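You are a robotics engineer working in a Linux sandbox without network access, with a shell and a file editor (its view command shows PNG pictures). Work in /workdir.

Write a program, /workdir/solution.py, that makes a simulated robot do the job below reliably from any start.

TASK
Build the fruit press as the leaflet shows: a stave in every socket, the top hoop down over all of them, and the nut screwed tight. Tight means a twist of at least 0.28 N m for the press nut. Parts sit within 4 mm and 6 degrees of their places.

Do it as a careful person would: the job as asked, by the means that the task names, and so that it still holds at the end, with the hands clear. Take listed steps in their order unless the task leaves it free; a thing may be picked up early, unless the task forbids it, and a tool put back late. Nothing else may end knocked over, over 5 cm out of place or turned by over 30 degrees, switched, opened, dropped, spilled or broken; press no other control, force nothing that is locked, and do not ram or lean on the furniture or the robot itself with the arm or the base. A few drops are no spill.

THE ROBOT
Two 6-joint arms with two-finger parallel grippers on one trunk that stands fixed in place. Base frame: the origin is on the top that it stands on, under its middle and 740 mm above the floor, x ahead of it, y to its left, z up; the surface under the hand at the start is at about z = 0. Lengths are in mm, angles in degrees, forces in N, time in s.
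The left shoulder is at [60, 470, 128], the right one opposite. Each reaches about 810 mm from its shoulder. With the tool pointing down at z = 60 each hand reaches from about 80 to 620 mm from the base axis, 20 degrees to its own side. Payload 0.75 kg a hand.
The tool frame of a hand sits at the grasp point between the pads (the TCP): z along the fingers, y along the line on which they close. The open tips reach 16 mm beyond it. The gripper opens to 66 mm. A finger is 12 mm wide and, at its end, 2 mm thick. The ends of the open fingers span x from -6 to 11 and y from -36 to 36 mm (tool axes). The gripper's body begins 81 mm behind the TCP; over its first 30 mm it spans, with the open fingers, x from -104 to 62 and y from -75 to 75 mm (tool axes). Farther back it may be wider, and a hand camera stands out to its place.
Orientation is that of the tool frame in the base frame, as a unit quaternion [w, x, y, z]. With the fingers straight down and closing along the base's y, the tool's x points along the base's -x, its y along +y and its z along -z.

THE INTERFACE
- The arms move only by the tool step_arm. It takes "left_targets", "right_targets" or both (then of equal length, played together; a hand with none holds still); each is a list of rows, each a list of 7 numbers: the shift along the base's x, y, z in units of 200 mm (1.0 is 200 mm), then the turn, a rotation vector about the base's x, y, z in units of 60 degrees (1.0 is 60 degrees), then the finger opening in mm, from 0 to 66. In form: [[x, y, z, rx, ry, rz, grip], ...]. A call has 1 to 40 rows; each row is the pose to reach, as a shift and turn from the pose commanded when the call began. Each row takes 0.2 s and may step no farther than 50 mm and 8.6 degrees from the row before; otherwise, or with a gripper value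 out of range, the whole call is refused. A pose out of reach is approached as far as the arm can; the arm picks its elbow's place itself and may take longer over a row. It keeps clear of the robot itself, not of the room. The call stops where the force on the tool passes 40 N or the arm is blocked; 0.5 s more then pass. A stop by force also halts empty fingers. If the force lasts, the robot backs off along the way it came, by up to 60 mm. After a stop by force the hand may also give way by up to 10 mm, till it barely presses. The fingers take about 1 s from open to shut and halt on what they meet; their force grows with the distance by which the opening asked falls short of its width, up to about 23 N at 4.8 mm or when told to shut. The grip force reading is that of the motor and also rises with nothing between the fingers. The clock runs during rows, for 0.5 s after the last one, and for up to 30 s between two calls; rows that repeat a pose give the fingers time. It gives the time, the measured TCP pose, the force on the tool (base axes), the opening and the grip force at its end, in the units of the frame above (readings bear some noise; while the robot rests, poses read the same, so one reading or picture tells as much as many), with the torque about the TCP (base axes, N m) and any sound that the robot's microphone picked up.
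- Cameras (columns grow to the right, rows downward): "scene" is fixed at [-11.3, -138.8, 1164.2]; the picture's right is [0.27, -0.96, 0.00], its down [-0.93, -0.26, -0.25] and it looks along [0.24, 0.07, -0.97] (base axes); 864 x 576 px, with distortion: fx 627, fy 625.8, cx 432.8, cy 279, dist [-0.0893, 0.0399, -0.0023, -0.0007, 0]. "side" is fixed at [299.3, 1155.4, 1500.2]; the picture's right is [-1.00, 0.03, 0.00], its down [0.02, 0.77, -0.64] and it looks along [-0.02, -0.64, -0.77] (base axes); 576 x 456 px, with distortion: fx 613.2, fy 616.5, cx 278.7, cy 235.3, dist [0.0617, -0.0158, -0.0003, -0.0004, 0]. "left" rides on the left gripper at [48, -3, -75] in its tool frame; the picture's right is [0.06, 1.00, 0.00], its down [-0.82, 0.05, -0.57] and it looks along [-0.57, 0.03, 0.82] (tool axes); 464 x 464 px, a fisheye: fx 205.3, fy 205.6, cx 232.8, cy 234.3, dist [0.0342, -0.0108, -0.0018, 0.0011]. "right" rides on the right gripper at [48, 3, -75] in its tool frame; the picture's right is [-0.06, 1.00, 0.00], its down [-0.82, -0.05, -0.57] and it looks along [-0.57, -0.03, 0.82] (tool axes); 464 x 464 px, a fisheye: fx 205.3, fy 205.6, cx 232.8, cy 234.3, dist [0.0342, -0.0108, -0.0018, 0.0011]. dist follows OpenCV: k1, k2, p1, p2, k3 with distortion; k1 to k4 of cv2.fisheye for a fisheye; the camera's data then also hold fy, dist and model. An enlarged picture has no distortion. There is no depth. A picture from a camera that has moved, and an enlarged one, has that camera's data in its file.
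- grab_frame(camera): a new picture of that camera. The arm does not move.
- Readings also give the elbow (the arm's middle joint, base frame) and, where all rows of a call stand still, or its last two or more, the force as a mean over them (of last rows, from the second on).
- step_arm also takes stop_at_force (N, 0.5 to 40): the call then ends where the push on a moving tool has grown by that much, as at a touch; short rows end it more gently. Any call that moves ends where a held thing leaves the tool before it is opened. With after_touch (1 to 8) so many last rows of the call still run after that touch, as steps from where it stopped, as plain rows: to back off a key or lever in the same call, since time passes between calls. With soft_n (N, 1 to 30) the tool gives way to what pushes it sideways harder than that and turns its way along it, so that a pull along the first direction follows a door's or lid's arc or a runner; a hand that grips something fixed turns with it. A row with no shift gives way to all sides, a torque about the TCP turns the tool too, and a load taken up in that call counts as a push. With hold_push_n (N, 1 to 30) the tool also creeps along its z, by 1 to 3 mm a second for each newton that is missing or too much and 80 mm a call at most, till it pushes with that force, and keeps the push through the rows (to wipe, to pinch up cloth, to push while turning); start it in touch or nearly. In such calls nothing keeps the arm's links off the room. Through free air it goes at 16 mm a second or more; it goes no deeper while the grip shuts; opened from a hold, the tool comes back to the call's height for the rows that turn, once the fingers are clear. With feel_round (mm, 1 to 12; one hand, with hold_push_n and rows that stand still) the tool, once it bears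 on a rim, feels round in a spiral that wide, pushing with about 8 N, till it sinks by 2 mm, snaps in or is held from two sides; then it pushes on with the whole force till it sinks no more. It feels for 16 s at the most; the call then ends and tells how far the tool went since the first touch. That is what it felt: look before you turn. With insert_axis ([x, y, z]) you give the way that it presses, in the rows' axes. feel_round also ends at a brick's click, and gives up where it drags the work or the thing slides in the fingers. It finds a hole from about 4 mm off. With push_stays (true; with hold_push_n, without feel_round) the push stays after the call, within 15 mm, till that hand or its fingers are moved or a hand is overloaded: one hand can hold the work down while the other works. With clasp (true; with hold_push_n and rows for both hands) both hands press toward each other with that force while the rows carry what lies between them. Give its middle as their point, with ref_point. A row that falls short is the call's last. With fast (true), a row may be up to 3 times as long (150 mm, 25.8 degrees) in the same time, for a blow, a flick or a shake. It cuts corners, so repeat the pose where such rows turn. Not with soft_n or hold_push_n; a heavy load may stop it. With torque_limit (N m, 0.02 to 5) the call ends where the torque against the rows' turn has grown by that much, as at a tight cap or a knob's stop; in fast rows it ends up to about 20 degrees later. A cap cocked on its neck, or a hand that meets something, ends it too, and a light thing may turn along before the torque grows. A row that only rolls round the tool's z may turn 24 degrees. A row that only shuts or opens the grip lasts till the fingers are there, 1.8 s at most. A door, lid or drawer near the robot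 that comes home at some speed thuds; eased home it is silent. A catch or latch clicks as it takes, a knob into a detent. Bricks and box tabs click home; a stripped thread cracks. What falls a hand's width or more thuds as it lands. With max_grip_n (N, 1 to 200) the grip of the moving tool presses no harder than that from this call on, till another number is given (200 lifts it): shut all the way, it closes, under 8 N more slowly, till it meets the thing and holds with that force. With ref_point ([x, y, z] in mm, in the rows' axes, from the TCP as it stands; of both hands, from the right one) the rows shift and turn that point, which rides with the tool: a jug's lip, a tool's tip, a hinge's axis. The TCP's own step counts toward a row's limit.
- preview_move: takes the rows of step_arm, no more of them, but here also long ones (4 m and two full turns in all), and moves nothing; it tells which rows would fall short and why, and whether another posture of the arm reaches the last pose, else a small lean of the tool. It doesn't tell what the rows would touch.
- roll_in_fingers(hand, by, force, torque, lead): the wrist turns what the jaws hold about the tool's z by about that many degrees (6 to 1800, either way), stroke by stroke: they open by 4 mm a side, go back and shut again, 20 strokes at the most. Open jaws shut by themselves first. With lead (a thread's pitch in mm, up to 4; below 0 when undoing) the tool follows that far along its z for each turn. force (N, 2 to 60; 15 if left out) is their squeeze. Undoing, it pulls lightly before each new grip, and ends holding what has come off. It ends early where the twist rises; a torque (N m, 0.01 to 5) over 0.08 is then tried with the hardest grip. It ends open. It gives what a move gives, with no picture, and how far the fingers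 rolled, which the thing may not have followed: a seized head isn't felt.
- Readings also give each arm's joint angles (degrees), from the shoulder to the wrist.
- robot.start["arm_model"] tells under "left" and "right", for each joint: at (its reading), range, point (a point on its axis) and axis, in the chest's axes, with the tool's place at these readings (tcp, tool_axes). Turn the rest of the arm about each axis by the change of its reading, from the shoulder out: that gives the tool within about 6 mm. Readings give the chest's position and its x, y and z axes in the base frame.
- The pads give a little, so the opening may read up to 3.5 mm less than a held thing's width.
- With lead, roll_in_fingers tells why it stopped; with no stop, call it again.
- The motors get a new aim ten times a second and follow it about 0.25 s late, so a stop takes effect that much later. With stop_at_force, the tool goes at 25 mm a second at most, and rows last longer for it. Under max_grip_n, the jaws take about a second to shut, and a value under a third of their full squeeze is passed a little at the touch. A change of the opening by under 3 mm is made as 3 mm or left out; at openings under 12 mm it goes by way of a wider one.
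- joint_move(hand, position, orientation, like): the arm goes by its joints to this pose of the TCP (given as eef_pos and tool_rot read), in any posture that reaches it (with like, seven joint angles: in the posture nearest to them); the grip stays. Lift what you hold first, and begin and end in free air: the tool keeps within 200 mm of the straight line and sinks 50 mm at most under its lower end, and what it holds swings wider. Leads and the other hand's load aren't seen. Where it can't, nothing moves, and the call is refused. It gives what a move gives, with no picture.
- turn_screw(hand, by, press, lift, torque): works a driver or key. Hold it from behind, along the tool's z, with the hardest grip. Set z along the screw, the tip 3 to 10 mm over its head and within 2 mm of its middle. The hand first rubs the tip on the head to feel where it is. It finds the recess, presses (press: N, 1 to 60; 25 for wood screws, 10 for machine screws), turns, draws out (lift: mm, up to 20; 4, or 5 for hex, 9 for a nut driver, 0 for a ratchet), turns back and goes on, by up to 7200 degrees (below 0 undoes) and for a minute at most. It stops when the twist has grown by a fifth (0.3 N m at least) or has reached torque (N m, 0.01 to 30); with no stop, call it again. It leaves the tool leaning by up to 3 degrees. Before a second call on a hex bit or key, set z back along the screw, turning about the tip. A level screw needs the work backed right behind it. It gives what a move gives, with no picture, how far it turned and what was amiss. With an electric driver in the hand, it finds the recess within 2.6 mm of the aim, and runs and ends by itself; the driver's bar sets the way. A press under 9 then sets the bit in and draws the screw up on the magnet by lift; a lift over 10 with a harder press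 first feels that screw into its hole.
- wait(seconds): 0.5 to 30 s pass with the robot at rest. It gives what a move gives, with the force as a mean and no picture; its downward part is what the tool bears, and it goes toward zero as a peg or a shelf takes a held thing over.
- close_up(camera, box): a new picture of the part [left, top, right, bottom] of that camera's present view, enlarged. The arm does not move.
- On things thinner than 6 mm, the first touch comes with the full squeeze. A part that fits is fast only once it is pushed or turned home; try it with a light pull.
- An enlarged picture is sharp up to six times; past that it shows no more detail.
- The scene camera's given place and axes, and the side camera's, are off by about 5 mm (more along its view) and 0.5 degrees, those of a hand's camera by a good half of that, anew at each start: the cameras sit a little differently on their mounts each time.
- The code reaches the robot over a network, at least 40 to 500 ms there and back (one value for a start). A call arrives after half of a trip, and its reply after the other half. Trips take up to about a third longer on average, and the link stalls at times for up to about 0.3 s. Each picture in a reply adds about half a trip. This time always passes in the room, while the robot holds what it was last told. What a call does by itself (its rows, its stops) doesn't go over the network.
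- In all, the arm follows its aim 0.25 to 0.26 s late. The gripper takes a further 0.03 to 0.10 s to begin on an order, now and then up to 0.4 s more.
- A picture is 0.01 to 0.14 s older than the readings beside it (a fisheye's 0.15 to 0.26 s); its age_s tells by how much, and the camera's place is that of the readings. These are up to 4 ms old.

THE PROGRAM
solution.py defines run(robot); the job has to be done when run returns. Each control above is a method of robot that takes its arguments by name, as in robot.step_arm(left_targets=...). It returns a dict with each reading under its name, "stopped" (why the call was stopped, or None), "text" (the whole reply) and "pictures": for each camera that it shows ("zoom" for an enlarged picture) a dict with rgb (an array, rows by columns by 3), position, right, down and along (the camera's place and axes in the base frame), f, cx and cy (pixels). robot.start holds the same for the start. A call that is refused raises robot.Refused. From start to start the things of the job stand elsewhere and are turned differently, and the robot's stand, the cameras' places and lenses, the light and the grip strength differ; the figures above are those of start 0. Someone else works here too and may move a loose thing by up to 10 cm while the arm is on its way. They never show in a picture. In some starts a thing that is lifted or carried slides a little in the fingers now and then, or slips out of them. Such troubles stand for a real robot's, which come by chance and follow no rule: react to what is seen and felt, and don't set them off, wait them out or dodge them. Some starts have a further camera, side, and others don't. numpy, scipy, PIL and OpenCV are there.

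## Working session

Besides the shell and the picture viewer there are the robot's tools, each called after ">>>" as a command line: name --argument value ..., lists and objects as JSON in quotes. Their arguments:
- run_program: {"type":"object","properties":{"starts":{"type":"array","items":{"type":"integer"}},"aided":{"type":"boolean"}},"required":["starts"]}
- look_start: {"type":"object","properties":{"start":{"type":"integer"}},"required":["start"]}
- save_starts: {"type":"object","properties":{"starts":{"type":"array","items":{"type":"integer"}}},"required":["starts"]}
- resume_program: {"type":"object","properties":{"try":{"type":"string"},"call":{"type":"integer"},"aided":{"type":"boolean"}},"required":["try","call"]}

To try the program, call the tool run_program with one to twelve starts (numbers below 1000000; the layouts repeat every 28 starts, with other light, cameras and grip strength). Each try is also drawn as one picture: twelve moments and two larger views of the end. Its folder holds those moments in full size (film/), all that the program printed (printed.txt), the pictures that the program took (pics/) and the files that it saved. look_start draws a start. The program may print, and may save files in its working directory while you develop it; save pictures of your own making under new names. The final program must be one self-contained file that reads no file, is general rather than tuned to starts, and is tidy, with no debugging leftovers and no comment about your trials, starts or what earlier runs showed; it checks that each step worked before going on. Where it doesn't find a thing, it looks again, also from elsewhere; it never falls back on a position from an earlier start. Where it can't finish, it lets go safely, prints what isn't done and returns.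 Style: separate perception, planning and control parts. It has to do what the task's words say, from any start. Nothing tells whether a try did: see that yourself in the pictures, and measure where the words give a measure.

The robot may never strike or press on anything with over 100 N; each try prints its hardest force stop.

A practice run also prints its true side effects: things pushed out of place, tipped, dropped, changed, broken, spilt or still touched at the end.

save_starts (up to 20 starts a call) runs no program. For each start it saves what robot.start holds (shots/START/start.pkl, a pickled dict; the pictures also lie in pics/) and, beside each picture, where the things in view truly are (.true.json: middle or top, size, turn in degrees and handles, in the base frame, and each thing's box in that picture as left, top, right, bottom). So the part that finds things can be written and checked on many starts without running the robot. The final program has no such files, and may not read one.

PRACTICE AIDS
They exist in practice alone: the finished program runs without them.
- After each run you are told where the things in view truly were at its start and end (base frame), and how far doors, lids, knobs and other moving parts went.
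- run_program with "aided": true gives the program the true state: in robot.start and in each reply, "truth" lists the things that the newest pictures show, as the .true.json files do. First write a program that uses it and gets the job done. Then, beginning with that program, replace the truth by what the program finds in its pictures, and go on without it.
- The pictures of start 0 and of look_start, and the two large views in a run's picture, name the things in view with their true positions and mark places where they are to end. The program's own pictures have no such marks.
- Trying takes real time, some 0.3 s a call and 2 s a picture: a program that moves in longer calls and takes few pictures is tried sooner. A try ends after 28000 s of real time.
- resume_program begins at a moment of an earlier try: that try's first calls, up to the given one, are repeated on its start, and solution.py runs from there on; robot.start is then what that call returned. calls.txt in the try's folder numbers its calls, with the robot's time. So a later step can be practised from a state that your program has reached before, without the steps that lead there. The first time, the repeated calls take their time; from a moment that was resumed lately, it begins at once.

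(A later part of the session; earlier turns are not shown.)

```bash
cd /workdir; cat src/52_moves.py
```

```text
# =============================================================================
# Planning: what stands where, and which arm takes it how
# =============================================================================

RELAY_COST = 10.0
WORK_AREA = (110, 600), (-480, 481)
SAFE_AREA = (20, 590), (-520, 520)
MEETING_POINTS = (260, 0, 400), (360, 0, 400)


class Grasp:
    """A way to hold a part, width thick there, with the opening to come with.

    The pads meet at the point, with the tool turned by R in the part's frame.
    """

    def __init__(self, point, R, width, gape, cost):
        self.tool = pose(np.asarray(point, float) - R @ PAD, R)
        self.width, self.gape, self.release, self.cost = width, gape, min(width + 8, gape), cost


def grasps(point, width, gape, sides, tilts):
    """Grasps from above that close along the given headings.  With a positive tilt the hand leans back to its camera's side."""
    return [Grasp(point, about_z(side - 90) @ about_y(-tilt) @ FINGERS_DOWN, width, gape, abs(tilt - 5) / (12 if tilt >= 0 else 8))
            for side in sides for tilt in tilts]


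def pinches(point, axis, width, angles, short=0.0, cost=3.0, slack=16.0):
    """Grasps that close along an axis, coming from these angles round it and stopping a little short of the point."""
    frame = {"x": about_z(-90), "y": np.eye(3), "z": turn((90, 0, 0)) @ about_y(90)}[axis]
    tools = [frame @ about_y(angle) @ about_z(roll) @ FINGERS_DOWN for angle in angles for roll in (0, 180)]
    return [Grasp(point - R[:, 2] * short, R, width, min(width + slack, 66), cost) for R in tools]


GRASPS = {
    STRAINER: grasps((0, 0, 10.5), 28, 56, [90], (-20, 0, 10, 20, 30)),
    LOWER_HOOP: grasps((67, 0, 12), 3.2, 28, [0, 180], (0, 10, 20, 30, 40)),
    STAVE: grasps((0, 0, STAVE_LENGTH - 11), 10, 26, [0], (-50, -20, -10, 0, 10, 20, 30, 40, 50))
    + grasps((0, 0, STAVE_LENGTH - 7), 28, 44, [90], (20, 35))
    + grasps((2, 0, STAVE_LENGTH - 11), 28, 46, [90], (-60, -50))
    + grasps((-2, 0, STAVE_LENGTH - 11), 28, 46, [90], (50, 60)),
    TOP_HOOP: grasps((58.4, 0, 10), 20, 46, [0, 180], (0, 10, 20, 30, 40)),
    PLATE: grasps((0, 0, 20), 42, 66, [90], (-20, 0, 10, 20, 30)),
    BLOCK: grasps((0, 0, 31), 40, 66, [90], range(-40, 41, 10)),
    WASHER: grasps((0, 0, 6.5), 38, 62, [90], (-30, -15, 0, 10, 20, 30)),
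    NUT: grasps((0, 0, 13), 32, 60, [90], range(-30, 31, 10)) + grasps((0, 0, 13), 32, 60, [60, 120], (-20, 0, 20)),
}
QUARTER_ROUND, HALF_ROUND, ASLANT = range(0, 91, 15), range(0, 181, 15), range(-60, 61, 20)
PINCHES = {
    STRAINER: pinches((0, 0, 10), "y", 28, (0, 15, 30, 45), 1) + pinches((38, 0, 1.5), "z", 3, ASLANT)
    + pinches((25, 0, 0), "x", 42, (170, 180, 190), 1, cost=5, slack=9),
    LOWER_HOOP: pinches((67, 0, 12), "x", 3.2, range(-45, 46, 15), slack=22) + pinches((67, 0, 10), "z", 20, ASLANT, -2),
    STAVE: [grasp for z, cost in ((55, 3), (78, 3.5), (101, 4)) for axis, width in (("x", 10), ("y", 28))
            for grasp in pinches((0, 0, z), axis, width, QUARTER_ROUND, 1.5, cost)],
    TOP_HOOP: pinches((58.4, 0, 9.5), "x", 20, (-35, -18, 0, 18, 35, 145, 162, 180, 198, 215), slack=24)
    + pinches((60, 0, 9.5), "z", 19, ASLANT),
    PLATE: pinches((0, 0, 19), "y", 42, (0, 15, 30, 45), 1, slack=24) + pinches((36, 0, 6), "z", 12, ASLANT)
    + pinches((24.5, 0, 0), "x", 40, (170, 180, 190), 0.5, cost=5, slack=9),
    BLOCK: pinches((0, 0, 19.5), "y", 40, QUARTER_ROUND, 8, slack=22) + pinches((0, 0, 19.5), "z", 39, QUARTER_ROUND, 10, slack=22),
    WASHER: pinches((0, 0, 4.5), "y", 38, QUARTER_ROUND, 1.5) + pinches((12, 0, 4.5), "z", 9, [0]),
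    NUT: pinches((0, 0, 11), "y", 32, HALF_ROUND, 5, slack=24) + pinches((0, 0, 11), "z", 22, (60, 90, 120), 8),
}


class Thing:
    """A thing with its pose, if that is known, and the seat that it is at, if any."""

    def __init__(self, kind, seat=None):
        self.kind, self.seat = kind, seat
        self.pose = self.last_pose = None
        self.fitted = self.handled = False

    @property
    def is_astray(self):
        """Whether it has fallen over, or onto something."""
        return not self.seat and not (is_upright(self.pose) and self.pose[2, 3] < 12)


class Seat:
    """A place for a part on the press or a rack, or else on the table.  From the height entry on, its way down is guided."""

    def __init__(self, kind, base, offset, entry=0.0):
        self.kind, self.base, self.offset = kind, base, offset
        self.depth = entry - offset[2, 3]
        self.on_spindle = entry == SPINDLE_TOP
        self.period = 0 if kind is NUT or not base else kind.period

    @property
    def pose(self):
        return self.base.pose @ self.offset if self.base else self.offset

    @property
    def poses(self):
        """The poses in which a part may be left here."""
        if self.base or is_upright(self.offset):
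            return turned(self.pose, self.period)
        return [nudged(T, (0, 0, yaw, 0, 0, 0), self.kind.middle(T))
                for T in turned(self.offset, self.kind.period or 360) for yaw in (0, 180)]

    def misfit(self, T):
        """How far a pose is off this seat: above 1 it does not sit properly."""
        off = inverse(self.pose) @ T
        yaw = wrap(yaw_of(off), self.period) if self.period else 0
        side = norm(self.kind.middle(off)[:2])
        return max(side / 4, off[2, 3] / 4.5, lean_of(off) / (4.5 if self.kind is STAVE else 3), abs(yaw) / 3.5)

    def holds(self, T):
        """Whether a part at this pose has passed the entry."""
        off = inverse(self.pose) @ T
        return norm(off[:2, 3]) < 5 and -15 < off[2, 3] < max(self.depth - 5, 4) and lean_of(off) < 15


def leaflet_steps(press):
    """The seats, step by step."""
    def seat(kind, z, entry=SPINDLE_TOP, yaw=0.0, radius=0.0):
        return Seat(kind, press, upright(0, 0, z, yaw) @ upright(radius, 0), entry)

    staves = [seat(STAVE, FLOOR, SOCKET_TOP + 2, 36 * k, STAVE_CIRCLE) for k in range(-2, 8)]
    return [[seat(STRAINER, FLOOR)], [seat(LOWER_HOOP, 62, COLLAR_TOP + 1)], staves[:5], staves[5:],
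            [seat(TOP_HOOP, 134.5, FLOOR + STAVE_LENGTH)], [seat(PLATE, 55)], [seat(BLOCK, 80, yaw=90)], [seat(BLOCK, 119)],
            [seat(WASHER, 158)], [seat(NUT, THREAD_START)]]


class World:
    """What is known of the things on the table."""

    def __init__(self, arms):
        self.arms = arms
        self.fixed = fixtures([arm.linkage.shoulder for arm in arms])
        self.things = [Thing(kind) for kind in STOCK]
        self.press = self.things[0]
        self.steps = leaflet_steps(self.press)
        self.seats = [seat for step in self.steps for seat in step]
        self.mishaps = collections.Counter()

    def other(self, arm):
        return self.arms[arm is self.arms[0]]

    def place(self, thing, T):
        """Notes where a thing stands.  A rack that is newly found brings its staves."""
        if thing.kind is RACK:
            thing.kind = EMPTY_RACK
            for x in RACK_SLOTS:
                self.seats.append(Seat(STAVE, thing, upright(x, 0, RACK_FLOOR), RACK_TOP))
                self.things.append(Thing(STAVE, self.seats[-1]))
        elif thing.kind is EMPTY_RACK and thing.pose is None:
            T = max(turned(T, 180), key=lambda U: U[:3, 0] @ thing.last_pose[:3, 0])
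        for rider in self.riders(thing):
            rider.pose = T @ (rider.seat.offset if rider.pose is None else inverse(thing.pose) @ rider.pose)
        thing.pose = T

    def place_fallen(self, thing, T):
        """Notes where a part has come to rest, and whether that is in a seat."""
        T = thing.kind.righted(T)
        thing.pose, thing.seat = T, next((seat for seat in self.vacant(thing.kind) if seat.holds(T)), None)

    def lose(self, thing):
        """Forgets where a thing is, along with what it carries."""
        for other in [thing, *self.riders(thing)]:
            other.last_pose, other.pose = other.pose, None
        thing.seat = None

    def riders(self, base):
        return [thing for thing in self.things if thing.seat and thing.seat.base is base]

    def missing(self, *kinds):
        return [thing for thing in self.things if thing.pose is None and not thing.seat and thing.kind in kinds]

    def outline(self, thing):
        """The shape by which a thing shows in a picture, and what may hide it."""
        staves = [rider for rider in self.riders(thing) if rider.kind is STAVE and (rider.fitted or thing is not self.press)]
        if thing.kind is EMPTY_RACK:
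            shape = rack_shape(tuple(stave.seat.offset[0, 3] for stave in staves))
        elif staves:
            shape = press_shape(tuple(yaw_of(stave.seat.offset) for stave in staves))
        else:
            shape = thing.kind.shape
        return shape, self.obstacles(thing, *staves)

    def known(self, *without):
        return [thing for thing in self.things if thing.pose is not None and thing not in without]

    def standing(self, *without):
        return [(thing.kind.shape, thing.pose) for thing in self.known(*without)]

    def obstacles(self, *without):
        return self.fixed + self.standing(*without)

    def has_room(self, kind, T):
        """Whether a thing could stand there beside those that are known."""
        taken = [(footprint(thing.kind), thing.pose) for thing in self.known() if is_upright(thing.pose)]
        return clearance(carry(T, np.r_[thinned(part_skin(kind), 200), [UP]]), self.fixed + taken) > -8

    def could_lie(self, kind, T):
        """Whether a fallen part could be at this pose: borne by something, not sunk into it, and not a known part seen anew."""
        points, core, obstacles = carry(T, part_skin(kind)), carry(T, kind.shape.core), self.obstacles()
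        gaps = np.min([shape.gap(carry(inverse(U), core)) - 3.5 * (shape is kind.shape) for shape, U in obstacles], axis=0)
        return -12 < points[:, 2].min() and min(points[:, 2].min(), clearance(points, obstacles)) < 12 and np.median(gaps) > -1.5

    def occupant(self, seat):
        return next((thing for thing in self.things if thing.seat is seat), None)

    def filled(self, seat):
        return any(thing.seat is seat and thing.fitted for thing in self.things)

    def vacant(self, kind):
        return [seat for seat in self.seats if seat.kind is kind and seat.base.pose is not None and not self.occupant(seat)]


class Stance:
    """One way to have a part in the hand at some place: its pose, turned as suits the arm, and how far short the hand stops."""

    def __init__(self, cost=np.inf, T=None, drop=0.0):
        self.cost, self.pose, self.drop = cost, T, drop


def strain(arm, T):
    """How awkward a tool pose is for the arm.  A sharply bent elbow brings the hand up against the shoulder."""
    q = arm.calibration.joints(T) if T[2, 2] < -0.3 or T[2, 3] > 300 else None
    room = arm.linkage.room(q)
    return np.inf if room < 3 else 20 / room + max(0, q[2] - 152) / 2 + (q[3] / 50) ** 2 + (q[5] / 100) ** 2


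def best_stance(arm, poses, G, rise, opening, obstacles, drops=(0,), checks=(0,)):
    """The easiest stance with the tool at G in a part at one of the poses, from which it can go straight up by rise.

    The hand has to be clear there, and so far off it as the checks tell.
    """
    strains = [strain(arm, T @ G) for T in poses]
    strains = [max(low, strain(arm, shifted(T @ G, UP * rise))) if low < np.inf else low for low, T in zip(strains, poses)]
    points, best = hand_skin(opening), Stance()
    for i in np.argsort(strains):
        for drop in drops:
            if strains[i] + drop / 25 >= best.cost:
                break
            T = shifted(poses[i] @ G, UP * drop)
            postures = [arm.calibration.joints(shifted(T, way_off(T) * distance)) for distance in checks]
            gap = min(0 if q is None else arm_clearance(arm, q, points, obstacles) for q in postures)
            cost = strains[i] + drop / 25 + max(0, 7 - gap) ** 2 / 8
            if gap > 1.5 and cost < best.cost:
                best = Stance(cost, poses[i], drop)
    return best


def takings(world, thing, T, choice=GRASPS):
    """For each arm and grasp with which a part can be taken from the pose T, the stance to do it in."""
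    obstacles, poses, checks = world.obstacles(thing), thing.kind.alike(T), (0,) if is_upright(T) else (0, 20, 45)
    stances = {(arm, grasp): best_stance(arm, poses, grasp.tool, 35, grasp.gape, obstacles, checks=checks)
               for arm in world.arms for grasp in choice[thing.kind]}
    return {way: stance for way, stance in stances.items() if stance.cost < np.inf}


def ease(world, thing, T):
    """What it costs at the least to take a part from the pose T in a way in which it can be fitted."""
    return min([np.inf] + [stance.cost for stance in takings(world, thing, T).values()])


def leaving(arm, seat, G, opening, obstacles, poses=None):
    """The stance in which to leave a part at a seat.  Along a guide it may slide the last of the way by itself."""
    drops = np.arange(0, max(min(seat.depth - 9, 75), 5) + 1, 6 if seat.depth > 30 else 2.5) if seat.base else (0,)
    return best_stance(arm, poses or seat.poses, G, max(35, seat.depth + 10), opening, obstacles, drops)


def leavings(world, seat, *without):
    """A function that gives, for an arm and a grasp, the stance in which to leave a part at a seat."""
    obstacles = world.obstacles(world.occupant(seat), *without)
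    return functools.cache(lambda arm, grasp: leaving(arm, seat, grasp.tool, grasp.release, obstacles))


def way_out(world, arm):
    """The level shift that brings the load out from under what overhangs it."""
    def room(shift):
        return min(clearance(points + shift + UP * 6, obstacles), 5)

    points, obstacles = np.r_[carry(arm.load_pose, part_skin(arm.load.kind)), carry(arm.tool, hand_skin(arm.width))], world.obstacles()
    shifts, snug = np.concatenate([np.zeros((1, 3))] + [circle(length, 0) for length in (12, 24, 36, 48)]), room(0) - 2
    return next(shift for shift in sorted(shifts, key=lambda shift: norm(shift) / 12 - room(shift))
                if all(room(shift * share) > snug for share in (0.2, 0.4, 0.6, 0.8)))


def best_overlook(world, kind, T):
    """The arm and posture from which a thing at the pose T shows best."""
    point, obstacles, options = kind.middle(T), world.obstacles(), []
    for arm, tilt, roll, side in itertools.product(world.arms, (0, 25), (0, 80, -80), (0, 20, -20)):
        with contextlib.suppress(Setback):
            q = overlook(arm, point, tilt, roll, side)
            if arm_clearance(arm, q, hand_skin(66), obstacles) > 15:
                shown = len(visible_edges(arm.outlook(arm.calibration.tool(q)), kind.shape, T, obstacles)[0])
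                options.append((shown - 5 * strain(arm, arm.calibration.tool(q)) - abs(side) / 2, arm, q))
    if not options:
        raise Setback(f"no hand can get over the {kind.name}")
    return max(options, key=lambda option: option[0])[1:]


def vantage(world, arm, T):
    """The tool pose near T from which the press and the top of its spindle show best past the hand and its load."""
    def worth(U):
        view, top = arm.outlook(U), carry(world.press.pose, circle(9, SPINDLE_TOP))
        clear = (view.shows(view.pixels(top), 15) & ~view.hidden(top)).mean()
        return len(visible_edges(view, PRESS.shape, world.press.pose, world.standing(world.press))[0]) + 600 * clear

    ahead = unit(T[:3, 0] * (1, 1, 0))
    shifts = [-ahead * a + np.cross(ahead, UP) * b for a in (0, 25, 40, 55) for b in (-50, -25, 0, 25, 50)]
    return shifted(T, max(shifts, key=lambda shift: worth(shifted(T, shift)) - 3 * norm(shift)))


class Move:
    """The cheapest way to carry a thing to a seat with one arm and one grasp."""

    def __init__(self, world, thing, seat, takes, leaves):
        self.thing, self.seat, self.cost = thing, seat, np.inf
        costs = {way: take.cost + way[1].cost + 2 * world.mishaps[way] for way, take in takes.items()}
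        for way in sorted(costs, key=costs.get):
            if costs[way] < self.cost and costs[way] + leaves(*way).cost < self.cost:
                self.arm, self.grasp = way
                self.cost, self.take, self.leave = costs[way] + leaves(*way).cost, takes[way], leaves(*way)


def table_seats(world, thing, R, arms):
    """Free places on the table for a part that is turned by R; those that these arms reach best."""
    kind, obstacles = thing.kind, world.obstacles(thing)
    radius, middle = kind.shape.bounds[1], R @ kind.shape.bounds[0]
    offset = np.r_[-middle[:2], -(part_skin(kind) @ R[2]).min()]
    probe = np.r_[circle(radius, 12, 24), circle(radius / 2, 12)]
    spots = sorted(table_grid(*WORK_AREA, 30).reshape(-1, 3),
                   key=lambda spot: sum(abs(norm((spot - arm.linkage.shoulder)[:2]) - 380) ** 3 for arm in arms))
    free = (spot for spot in spots if clearance(spot + probe, obstacles) > 19.9)
    return [Seat(kind, None, upright(*spot, yaw) @ pose(offset, R))
            for spot in itertools.islice(free, 0, 12, 2) for yaw in range(0, 1 if is_upright(R) else 180, 36)]


def relay(world, thing, seat, takes, leaves):
    """The first of the cheapest two moves that bring a thing to a seat by way of another place, and their cost."""
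    ends = [min(takes, key=lambda way: takes[way].cost), min(itertools.product(world.arms, GRASPS[thing.kind]), key=lambda way: leaves(*way).cost)]
    options = [(None, np.inf)]
    for station in world.vacant(STAVE) if thing.kind is STAVE else table_seats(world, thing, np.eye(3), [arm for arm, _ in ends]):
        first = Move(world, thing, station, takes, leavings(world, station, thing))
        if station is not seat and first.cost < np.inf:
            second = Move(world, thing, seat, takings(world, thing, first.leave.pose), leaves)
            options.append((first, first.cost + second.cost + RELAY_COST / 2))
    return min(options, key=lambda option: option[1])


def rescue(world, thing):
    """The move that lays a fallen part on the bare table, if possible so that it is then easy to take, and its cost."""
    takes, best = takings(world, thing, thing.pose, PINCHES), (None, np.inf)
    for (rank, R), arm in itertools.product(enumerate(thing.kind.rests), world.arms):
        own = {way: take for way, take in takes.items() if way[0] is arm}
        for station in table_seats(world, thing, R, [arm]) if own else ():
            move = Move(world, thing, station, own, leavings(world, station, thing))
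            if move.cost + RELAY_COST * (0.5 + rank) < best[1] and norm((station.pose - thing.pose)[:3, 3]) > 60:
                onward = min(ease(world, thing, move.leave.pose), 3 * RELAY_COST)
                best = min(best, (move, move.cost + RELAY_COST * (0.5 + rank) + onward), key=lambda option: option[1])
    passed = [(swap, swap.cost + RELAY_COST * 1.5) for swap in swaps(world, thing, takes)] if len(thing.kind.flips) == 1 else []
    return min([best] + passed, key=lambda option: option[1])


class Swap:
    """A move that takes a part and passes it to the other hand, which holds it from its top."""

    def __init__(self, cost, thing, way, take):
        self.cost, self.thing, self.take = cost, thing, take
        self.arm, self.grasp = way


def meeting(world, giver, kind, G, width):
    """How a part that is held with the tool at G is best passed on: the cost, the giver's posture, the other's grasp and stance."""
    taker = world.other(giver)
    facing = heading(taker.linkage.shoulder - giver.linkage.shoulder)
    poses = [pose(point, about_z(facing + yaw) @ about_y(90 + pitch) @ about_z(spin))
             for point in MEETING_POINTS for yaw in (-25, 0, 25) for pitch in (-25, 0, 25) for spin in range(0, 360, 30)]
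    strains = {i: strain(giver, T @ G) for i, T in enumerate(poses)}
    best = np.inf, None, None, None
    for i in sorted(strains, key=strains.get)[:40]:
        if strains[i] >= best[0]:
            break
        q = giver.calibration.joints(poses[i] @ G)
        obstacles = world.obstacles() + arm_solids(giver, q, width + 10)
        for grasp in GRASPS[kind]:
            stance = best_stance(taker, turned(poses[i], kind.period or 30), grasp.tool, 0, grasp.gape, obstacles, checks=(0, 30))
            if strains[i] + grasp.cost + stance.cost < best[0]:
                best = strains[i] + grasp.cost + stance.cost, q, grasp, stance
    return best


def swaps(world, thing, takes):
    costs = {way: take.cost + way[1].cost + 2 * world.mishaps[way] for way, take in takes.items()}
    for arm, grasp in sorted(costs, key=costs.get)[:6]:
        if meeting(world, arm, thing.kind, grasp.tool, grasp.width)[0] < np.inf:
            yield Swap(costs[arm, grasp], thing, (arm, grasp), takes[arm, grasp])
            return


class Shove:
    """A push with shut fingers: the tool starts at G in the thing's frame and goes by the shift."""

    def __init__(self, cost, arm, thing, G, shift):
        self.cost, self.arm, self.thing, self.G, self.shift = cost, arm, thing, G, shift


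def shoves(world, thing):
    """The pushes that bring a part from where it cannot be taken to where it can."""
    obstacles, body = world.obstacles(thing), carry(thing.pose, part_skin(thing.kind))
    middle, snug = body.mean(0), min(4.0, clearance(body, obstacles)) - 1
    tools = [about_z(aside) @ about_y(-28) @ about_z(roll) @ FINGERS_DOWN
             for aside in (-55, -30, 0, 30, 55) for roll in range(0, 360, 30)]
    height = max(5.0, body[:, 2].max() / 3)
    long_side = heading(np.linalg.eigh(np.cov(body[:, :2].T))[1][:, 1])
    yaws = [yaw for yaw in range(0, 360, 15) if not thing.kind.period or abs(wrap(yaw, 90)) < 20]
    for yaw, length in itertools.product(yaws, (55, 85)):
        line = upright(*middle[:2], 0, long_side + yaw)
        shift, points = line[:3, 0] * length, carry(inverse(line), body)
        met = points[(np.abs(points[:, 1]) < 6) & (points[:, 2] > 4), 0]
        if (not len(met) or not all(low < value < high for value, (low, high) in zip(middle + shift, SAFE_AREA))
                or min(clearance(body + shift * share, obstacles) for share in (0.25, 0.5, 0.75, 1)) < snug):
            continue
        onward = ease(world, thing, shifted(thing.pose, shift))
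        shift = line[:3, 0] * (length + 12)
        for arm, R in itertools.product(world.arms, tools) if onward < RELAY_COST else ():
            G = pose(np.array([met.min() - 12, 0, height]) - R @ (PAD[0], 0, 16), R)
            cost = onward + length / 100 + best_stance(arm, [line], G, 35, 0, world.obstacles()).cost
            for share in (0.5, 1) if cost < np.inf else ():
                cost += best_stance(arm, [shifted(line, shift * share)], G, 35, 0, obstacles).cost
            if cost < np.inf:
                yield Shove(cost, arm, thing, inverse(thing.pose) @ line @ G, shift)


def loose(world, seats):
    """The parts that could fill these seats, by groups: what sits badly in one of them or has fallen goes first."""
    things = [thing for thing in world.known() if thing.kind is seats[0].kind and not thing.fitted]
    misfits = [thing for thing in things if thing.seat in seats]
    groups = [[thing] for thing in things if thing.is_astray] + [[thing for thing in things if not thing.is_astray]]
    return [misfits] if misfits else [group for group in groups if group]


def direct_move(world, seat, takes, leaves):
    return min((Move(world, thing, seat, takes[thing], leaves) for thing in takes), key=lambda move: move.cost)


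def hardest(world, seats):
    """The seat to fill next: the hardest, while there is most choice of parts and of places to hand them over."""
    takes = {thing: takings(world, thing, thing.pose) for group in loose(world, seats) for thing in group if len(seats) > 1}
    return max(seats, key=lambda seat: direct_move(world, seat, takes, leavings(world, seat)).cost) if takes else seats[0]


def moves_toward(world, seat, things):
    """Moves that bring one of the things to the seat or else make that possible, each with its cost in all."""
    takes, leaves = {thing: takings(world, thing, thing.pose) for thing in things}, leavings(world, seat)
    move = direct_move(world, seat, takes, leaves)
    options = [(move, move.cost)]
    if move.cost > RELAY_COST:
        thing = min(takes, key=lambda thing: min([np.inf] + [take.cost + way[1].cost for way, take in takes[thing].items()]))
        if takes[thing]:
            options.append(relay(world, thing, seat, takes[thing], leaves))
        if thing.is_astray and min(cost for _, cost in options) > 2.5 * RELAY_COST:
            options.append(rescue(world, thing))
    return options


def next_move(world, seat):
    """What to do next toward filling the seat.  A part is shoved only if none can be taken."""
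    groups = loose(world, [seat])
    unseated = [thing for group in groups for thing in group if not thing.seat]
    for options in itertools.chain((moves_toward(world, seat, group) for group in groups),
                                   ([(shove, shove.cost) for shove in shoves(world, thing)] for thing in unseated)):
        move, cost = min(options, key=lambda option: option[1], default=(None, np.inf))
        if cost < np.inf:
            return move
    raise Impasse(f"no arm can bring a {seat.kind.name} to its place" if groups else f"no {seat.kind.name} is to be seen")
```

```bash
cd /workdir; cat src/60_control.py src/65_rig.py
```

```text
# =============================================================================
# Control: one arm
# =============================================================================

class Arm:
    """One arm: its readings, its commanded posture and the play between the two.

    Friction lets each joint rest anywhere in a band round its command.  The
    band's middle and half width are tracked, and every move commands a joint
    beyond its goal by just that much.
    """

    STILL = np.array([0.02, 0.03, 0.03, 0.04, 0.04, 0.1])
    SCATTER = np.array([0.08, 0.15, 0.22, 0.1, 0.1, 0.15])

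    def __init__(self, robot, hand):
        self.robot, self.hand = robot, hand
        start = robot.start
        self.linkage = Linkage(np.add(start["arm_model"][hand]["point"][1], start["chest position"]))
        self.read(start)
        self.fisheye = View(start["pictures"][hand])
        self.given_mount = inverse(self.reading) @ self.fisheye.camera
        self.calibration = Calibration(self.linkage, self.given_mount)
        self.command, self.opening, self.in_step = self.linkage.joints(self.reading), 66.0, False
        self.play = np.zeros((6, 2))
        self.doubt = np.tile(np.diag([0.2, 0.12]) ** 2, (6, 1, 1))
        self.stopped = None
        self.load = self.grasp = self.in_hand = None

    def read(self, reply):
        w, x, y, z = reply[self.hand + "_tool_rot"]
        self.reading = pose(reply[self.hand + "_eef_pos"], Rotation.from_quat([x, y, z, w]).as_matrix())
        q = np.array(reply[self.hand + "_joint angles"], float)[[0, 1, 3, 4, 5, 6]]
        q *= [-1, 1, 1, -1, 1, -1] if self.hand == "left" else 1
        weights = np.r_[[1 / 0.06] * 3, [1 / 0.08] * 3]
        misfit = step_between(self.linkage.tool(q), self.reading, self.reading[:3, 3])
        rows = np.r_[self.linkage.jacobian(q) * weights[:, None], np.eye(6) / 0.04]
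        self.q = q + np.linalg.lstsq(rows, np.r_[misfit * weights, np.zeros(6)], rcond=None)[0]
        self.width = reply[self.hand + "_grip_width"]
        self.twist = abs(np.dot(reply[self.hand + "_ft_torque"], self.reading[:3, 2]))
        self.reply = reply

    @property
    def tool(self):
        return self.calibration.tool(self.q)

    @property
    def load_pose(self):
        return self.tool @ self.in_hand

    @property
    def burden(self):
        """What it holds, as a list of (shape, pose) pairs."""
        return [(self.load.kind.shape, self.load_pose)] if self.load else []

    def tool_for(self, T, z):
        """The tool pose that has the load over the pose T at the height z."""
        return shifted(T, UP * (z - T[2, 3])) @ inverse(self.in_hand)

    def outlook(self, T):
        """The view, for planning, that the hand's camera would have with the tool at T."""
        self.fisheye.camera = T @ self.calibration.mount()
        self.fisheye.screens = [(finger_shape(self.width), T)] + ([(self.load.kind.shape, T @ self.in_hand)] if self.load else [])
        return self.fisheye

    def look(self, points=None):
        """A picture of the hand's camera, enlarged on the points if there are any."""
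        if points is None:
            view = camera_view(self.robot, self.hand)
        else:
            view = View(self.robot.close_up(camera=self.hand, box=self.outlook(self.tool).box_round(points))["pictures"]["zoom"])
        misfit = step_between(self.linkage.tool(self.q), view.camera @ inverse(self.given_mount), self.linkage.tool(self.q)[:3, 3])
        self.q = self.q + np.linalg.solve(self.linkage.jacobian(self.q), misfit)
        view.camera = self.tool @ self.calibration.mount()
        view.screens = [(finger_shape(self.width), self.tool)]
        return view

    def band(self, q):
        """Middle and half width of the range in which reading minus command comes to rest."""
        load = loads(q)
        middle = np.array([0, 0, 0.25, 0, 0.1, 0]) + np.array([0, 2.07, 0, 0.6, 0.36, 0]) * load
        half = np.array([0.14, 0.46 + 1.13 * abs(load[1]), 0.4, 0.12, 0.23, 0.24])
        return middle + self.play[:, 0], np.maximum(half + self.play[:, 1], 0.3 * half)

    def send(self, commands, **options):
        """Plays joint commands as rows, with more put in where they are too far apart."""
        rows = [q for a, b in zip([self.command, *commands], commands) for q in self.linkage.rows_between(a, b)]
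        self.stopped = None
        while rows and not self.stopped:
            origin = self.linkage.tool(self.command)
            steps = [step_between(origin, self.linkage.tool(q), origin[:3, 3]) for q in rows[:40]]
            targets = [[*map(float, step[3:] / 200), *map(float, step[:3] / 60), float(self.opening)] for step in steps]
            try:
                reply = self.robot.step_arm(**{self.hand + "_targets": targets}, **options)
            except self.robot.Refused as refusal:
                raise Setback(f"a move was refused: {refusal}") from refusal
            self.read(reply)
            self.command, rows = rows[len(steps) - 1], rows[40:]
            self.stopped = reply["stopped"] or ("out of reach" if "out of reach" in reply["text"] else None)
        if self.stopped:
            self.command, self.in_step = self.q - self.band(self.q)[0], False
        return not self.stopped

    def follow(self, path, free=True, rest=1):
        """Moves through postures.  In free air the outcome corrects the friction bands, and a stop is a setback."""
        commands, command, last, way = [], self.command, self.q, np.zeros(6)
        for q in path:
            moves = np.abs(q - last) > self.STILL
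            way, last = np.where(moves, np.sign(q - last), way), np.where(moves, q, last)
            middle, half = self.band(last)
            if not commands and len(path) > 1:
                commands.append(np.where(moves, self.q - middle + 0.7 * way * half, command))
            command = np.where(way != 0, last - middle + way * half, command)
            commands.append(command.clip(JOINT_LOW + [2, 2, 12, 2, 2, 2], JOINT_HIGH - 2))
        before = self.q
        if not self.send(commands + commands[-1:] * rest) and free:
            raise Setback(f"the {self.hand} arm was stopped: {self.stopped}")
        if free:
            self.learn(way, min(np.abs(self.q - before).max(), 40))

    def learn(self, way, travel):
        self.doubt += np.diag([0.02 + 0.002 * travel, 0.005 + 0.001 * travel]) ** 2
        middle, half = self.band(self.q)
        for j in np.flatnonzero(way):
            sight = np.array([1.0, -way[j]])
            gain = self.doubt[j] @ sight / (sight @ self.doubt[j] @ sight + (0.8 * self.SCATTER[j]) ** 2)
            self.play[j] += gain * (self.q[j] - self.command[j] - middle[j] + way[j] * half[j])
            self.doubt[j] -= np.outer(gain, sight @ self.doubt[j])

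    def fall_in_step(self):
        """Makes the commanded posture known again, by a joint move on the spot."""
        T = self.linkage.tool(self.command)
        x, y, z, w = Rotation.from_matrix(T[:3, :3]).as_quat()
        with contextlib.suppress(self.robot.Refused):
            self.read(self.robot.joint_move(hand=self.hand, position=[float(v) for v in T[:3, 3]],
                                            orientation=[float(v) for v in (w, x, y, z)],
                                            like=self.reply[self.hand + "_joint angles"]))
            self.in_step = True

    def slide(self, T, pace=6.0, **options):
        """Moves the tool along a straight line, pace mm a row."""
        start = self.tool
        step = step_between(start, T, start[:3, 3])
        count = int(max(norm(step[3:]) / pace, norm(step[:3]) / 4)) + 1
        path = [self.calibration.joints(blend(start, T, (i + 1) / count)) for i in range(count)]
        if any(q is None for q in path):
            raise Setback("a pose is out of reach")
        self.follow(path, **options)

    def trim(self, T, point, side, height=2.0, angle=1.0, along=UP):
        """Brings a point of the tool within side, height (taken along a direction) and angle of its place.

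        Every joint that is moved lands a little off, so only those move that are worth it.
        """
        weights = np.eye(6) / angle
        weights[3:, 3:] = np.eye(3) / side + np.outer(along, along) * (1 / height - 1 / side)
        for _ in range(5):
            pivot = carry(self.tool, point)
            miss = weights @ step_between(self.tool, T, pivot)
            if norm(miss) < 1:
                return
            slopes = weights @ self.linkage.jacobian(self.q, carry(self.linkage.tool(self.q), point))
            choices = []
            for used in list(itertools.product((0, 1), repeat=6))[1:]:
                part = slopes * used
                change = np.linalg.solve(part.T @ part + 0.01 * np.eye(6), part.T @ miss)
                left = np.sum((miss - part @ change) ** 2)
                choices.append((left + 0.35 * np.sum((part * self.SCATTER) ** 2), tuple(change)))
            self.follow([self.q + min(choices)[1]])

    def grip(self, opening):
        """Sets the fingers' opening with the arm at ease, pushing on nothing."""
        self.doubt[1:3, 0, 0] += 0.15 ** 2
        self.opening = opening
        self.send([self.q - self.band(self.q)[0]] * 2)

    def roll(self, angle, **options):
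        """Rolls the tool on by an angle, gently; False if it was stopped."""
        shares = np.linspace(0, 1, int(abs(angle) / 6) + 2)[1:]
        return self.send([self.command + np.eye(6)[5] * angle * share for share in [*shares, 1]], **options)
# =============================================================================
# Control: getting about and looking
# =============================================================================

PARKED = np.array([0.0, -55.0, 120.0, 0.0, 110.0, 0.0])
TABLE = (-60, 760), (-720, 720)
LOOKOUTS = [np.array([x, y * side, 90.0]) for x, y in ((170, 110), (420, 120), (220, 320), (420, 380), (260, 520))
            for side in (1, -1)]


class Rig:
    """Both arms with their cameras.  One arm works at a time, while the other is folded away."""

    def __init__(self, robot):
        self.robot = robot
        self.arms = [Arm(robot, "left"), Arm(robot, "right")]
        self.world = World(self.arms)
        self.scene_error = None

    def nearest(self, point):
        return min(self.arms, key=lambda arm: norm(point - arm.linkage.shoulder))

    def go(self, arm, q):
        """Goes to a posture by a free way."""
        points, point, other = hand_skin(arm.width), PAD, self.world.other(arm)
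        if arm.load:
            points, point = np.r_[points, carry(arm.in_hand, part_skin(arm.load.kind))], arm.in_hand[:3, 3]
        obstacles = self.world.obstacles() + arm_solids(other, other.q, other.width) + other.burden
        arm.follow(route(arm, q, points, point, obstacles), rest=2)
        if not arm.in_step:
            arm.fall_in_step()

    def park(self, arm):
        if np.abs(arm.q - PARKED).max() > 5:
            self.go(arm, PARKED)

    def travel(self, arm, q):
        self.park(self.world.other(arm))
        self.go(arm, q)

    def hover(self, arm, T, point):
        """Travels to a tool pose, leaning back about a point of the tool if the reach asks for it."""
        self.travel(arm, leaning(arm, T, carry(T, point))[0])

    def see_fingers(self, arm):
        """Measures where the camera sits against the fingertips."""
        arm.grip(44)
        view = arm.look(carry(arm.tool, [(3, -30, 16), (3, 30, 16), (15, -40, -15), (15, 40, -15)]))
        view.screens = []
        fit = measure(view, finger_shape(arm.width), arm.tool, (0.4, 0.4, 0.4, 3, 3, 3), pivot=carry(arm.tool, (0, 0, 16)))
        if fit.support > SEEN:
            arm.calibration.seat = inverse(fit.pose) @ view.camera
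        arm.grip(66)

    def see_press(self, arm):
        """Takes the arm's bearings from the press, if it is seen."""
        press, view = self.world.press, arm.look()
        shape, others = self.world.outline(press)
        pivot, spread = carry(press.pose, (0, 0, 60)), np.array([0.4, 0.4, 0.4, 2.2, 2.2, 2.2])
        if arm.calibration.is_made:
            fit = measure(view, shape, press.pose, spread, others + arm.burden, pivot)
            if fit.support < SURE:
                wide = measure(view, shape, press.pose, 3 * spread, others + arm.burden, pivot)
                fit = wide if wide.support > fit.support + 0.07 else fit
        else:
            fit = seek_press(view, press.pose, others)
        if fit.support > SEEN:
            arm.calibration.add_sighting(arm.q, press.pose @ inverse(fit.pose) @ view.camera, fit.information, pivot)
        return fit.support > SEEN

    def calibrate(self, arm):
        """Looks at the press from four postures, unless that has been done."""
        if arm.calibration.is_made:
            return
        self.see_fingers(arm)
        for tilt, roll, side in ((15, 0, 0), (20, 80, 12), (35, -10, 0), (15, -80, -12), (25, 40, -8), (5, -40, 8), (0, 0, 0)):
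            self.travel(arm, overlook(arm, carry(self.world.press.pose, (0, 0, 50)), tilt, roll, side))
            if self.see_press(arm) and arm.calibration.is_made:
                return
        raise Setback(f"the {arm.hand} hand's camera does not see the press")

    def see(self, arm, shape, starts, spread, others=(), pivot=None):
        """The pose of a shape near one of the starts, or None.  In doubt it looks again, three times as widely."""
        best = Fit(None)
        for spread in (np.array(spread), 3 * np.array(spread)):
            view = arm.look(carry(starts[0], shape.frame(2 * spread[3])))
            for start in starts:
                best = max(best, measure(view, shape, start, spread, others, pivot), key=lambda fit: fit.support)
                if best.support > SURE:
                    return best.pose
        return best.pose if best.support > SEEN else None

    def see_load(self, arm):
        """Measures how the part sits in the fingers."""
        kind = arm.load.kind
        T = self.see(arm, kind.shape, [arm.load_pose], kind.spread(arm.load_pose, 3, 2, 1.5, 1.5), pivot=carry(arm.tool, PAD))
        if T is None:
            raise Setback(f"the {kind.name} is not seen in the hand")
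        arm.in_hand = inverse(arm.tool) @ T

    def locate(self, arm, thing, lean, side, height=3.0):
        """Measures a thing's pose anew.  One that is not seen is lost, unless it is on the spindle."""
        shape, others = self.world.outline(thing)
        spread = thing.kind.spread(thing.pose, lean, max(1.5, side / 2), side, height)
        T = self.see(arm, shape, [thing.pose], spread, others + arm.burden)
        if T is None:
            if not (thing.seat and thing.seat.on_spindle):
                self.world.lose(thing)
            raise Setback(f"the {thing.kind.name} is not seen where it should be")
        self.world.place(thing, T)

    def scene(self):
        """The scene camera's view with both arms folded away."""
        for arm in self.arms:
            self.park(arm)
        view = camera_view(self.robot, "scene")
        if self.scene_error is None:
            self.scene_error = misplacement(view, [arm.linkage.shoulder for arm in self.arms])
        view.camera = self.scene_error @ view.camera
        return view

    def view_from(self, arm, q, point):
        """The view of a hand's camera in a posture, lined up with the press or rack that is near the point."""
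        self.travel(arm, q)
        arm.grip(66)
        view = arm.look()
        bases = [thing for thing in self.world.known() if thing.kind in (PRESS, EMPTY_RACK)]
        for base in sorted(bases, key=lambda base: norm(base.pose[:3, 3] - point))[:1]:
            shape, others = self.world.outline(base)
            fit = measure(view, shape, base.pose, (0.7, 0.7, 1, 4, 4, 3), others, base.kind.middle(base.pose))
            if fit.support > SEEN and norm(base.pose[:3, 3] - point) < 250:
                view.camera = base.pose @ inverse(fit.pose) @ view.camera
        return view

    def glance(self, point):
        """The view of the nearer hand's camera over a point."""
        arm = self.nearest(point)
        if self.world.press.pose is not None:
            self.calibrate(arm)
        return self.view_from(arm, overlook(arm, point * (1, 1, 0) + UP * 90), point)


class Finder(Rig):
    """Keeps track of where the things are."""

    def lookouts(self, near):
        """Views of the table with the area that each covers: the scene camera's, then the hands', the nearest first."""
        yield self.scene(), TABLE
        for point in sorted(LOOKOUTS, key=lambda point: norm(point - near)):
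            with contextlib.suppress(Setback):
                yield self.glance(point), [(max(low, value - 270), min(high, value + 270)) for value, (low, high) in zip(point, TABLE)]

    def spot(self, thing, view, area):
        """Looks in one view for a thing that stands on the table."""
        world, kind = self.world, thing.kind
        for start in candidates(view, kind, area, functools.partial(world.has_room, kind)):
            T = confirm(view, kind, start, world.standing())
            if T is not None and world.has_room(kind, flat(T)):
                return world.place(thing, flat(T))

    def screened(self, view):
        """The view without the robot and the leaflet, whose outlines and drawings could pass for parts."""
        arms = [arm for arm in self.arms if norm(arm.tool[:3, 3] - view.eye) > 150]
        view.screens += self.world.fixed + [solid for arm in arms for solid in arm_solids(arm, arm.q, arm.width)]
        view.screens += [(LEAFLET.shape, thing.pose) for thing in self.world.known() if thing.kind is LEAFLET]
        return view

    def haunts(self, thing):
        """Views in which to look for a part that may have fallen, each with a place and some poses that are worth a try."""
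        world, kind, place = self.world, thing.kind, thing.kind.middle(thing.last_pose)
        seats = [seat.pose for seat in world.vacant(kind) if norm((seat.pose - thing.last_pose)[:2, 3]) < 30]
        yield self.scene(), place, seats[:2] + [thing.last_pose]
        for T in candidates(self.screened(self.scene()), kind, TABLE, functools.partial(world.has_room, kind))[:2]:
            if norm((T[:3, 3] - place)[:2]) > 0.7 * RUMMAGE_REACH:
                yield self.scene(), T[:3, 3], [T]
        with contextlib.suppress(Setback):
            yield self.glance(place), place, seats[:2]
        for point in sorted(LOOKOUTS, key=lambda point: norm(point - place)):
            yield self.scene(), point, []
            with contextlib.suppress(Setback):
                yield self.glance(point), point, []

    def second_look(self, kind, pairs, eye):
        """Looks from close by at a part for which a view from the eye gave (score, pose) pairs.  Gives the best such pair."""
        def best(pairs):
            return max((pair for pair in pairs if self.world.could_lie(kind, pair[1])), key=lambda pair: pair[0], default=(0, None))

        poses = distinct(kind, [T for score, T in pairs if score > pairs[0][0] - 0.25], 4)
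        middle, known = kind.middle(poses[0]), self.world.standing()
        view = self.screened(self.view_from(*best_overlook(self.world, kind, poses[0]), middle))
        starts = [shifted(T, unit(middle - eye) * depth) for T in poses for depth in (0, 14, -14, 28, -28)]
        found = best(scored(view.closer(carry(poses[0], kind.shape.frame(30))), kind, starts, 5, known))
        return found if found[0] > SURE else best([found, *itertools.chain(*suspects(view, kind, middle, known))])

    def trace(self, thing):
        """Looks for a part that may lie any way up, first round its last place.  The longer it takes, the less proof is asked."""
        score, T = 0, None
        for count, (view, centre, starts) in enumerate(self.haunts(thing)):
            for pairs in suspects(self.screened(view), thing.kind, centre, self.world.standing(), starts)[:3]:
                if score <= SURE:
                    with contextlib.suppress(Setback):
                        score, T = max((score, T), self.second_look(thing.kind, pairs, view.eye), key=lambda pair: pair[0])
            if score > max(SEEN, SURE - 0.05 * count):
                return self.world.place_fallen(thing, T)

    def find(self, things):
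        """Looks for things from one lookout after another till all are found."""
        for thing in things:
            if thing.handled:
                self.trace(thing)
        standing = [thing for thing in things if not thing.handled]
        places = [thing.last_pose[:3, 3] for thing in standing if thing.last_pose is not None]
        for view, area in self.lookouts(places[0] if places else np.zeros(3)) if standing else ():
            for thing in standing:
                if thing.pose is None:
                    self.spot(thing, view, area)
            if all(thing.pose is not None for thing in standing):
                return
        for thing in standing:
            if thing.pose is None and thing.last_pose is not None and thing.kind in GRASPS:
                self.trace(thing)

    def review(self):
        """Checks that the racks and the loose parts are still where they were, and looks for the parts that aren't."""
        world, view = self.world, self.scene()
        for rack in [thing for thing in world.known() if thing.kind is EMPTY_RACK]:
            T = confirm(view, EMPTY_RACK, rack.pose, world.standing(rack), 5)
            world.place(rack, rack.pose if T is None else flat(T))
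        parts = [thing for thing in world.known() if thing.kind in GRASPS and not thing.seat]
        gone = [part for part in parts if confirm(view, part.kind, part.pose, world.standing(part)) is None]
        for part in gone:
            world.lose(part)
        self.find(gone)
```

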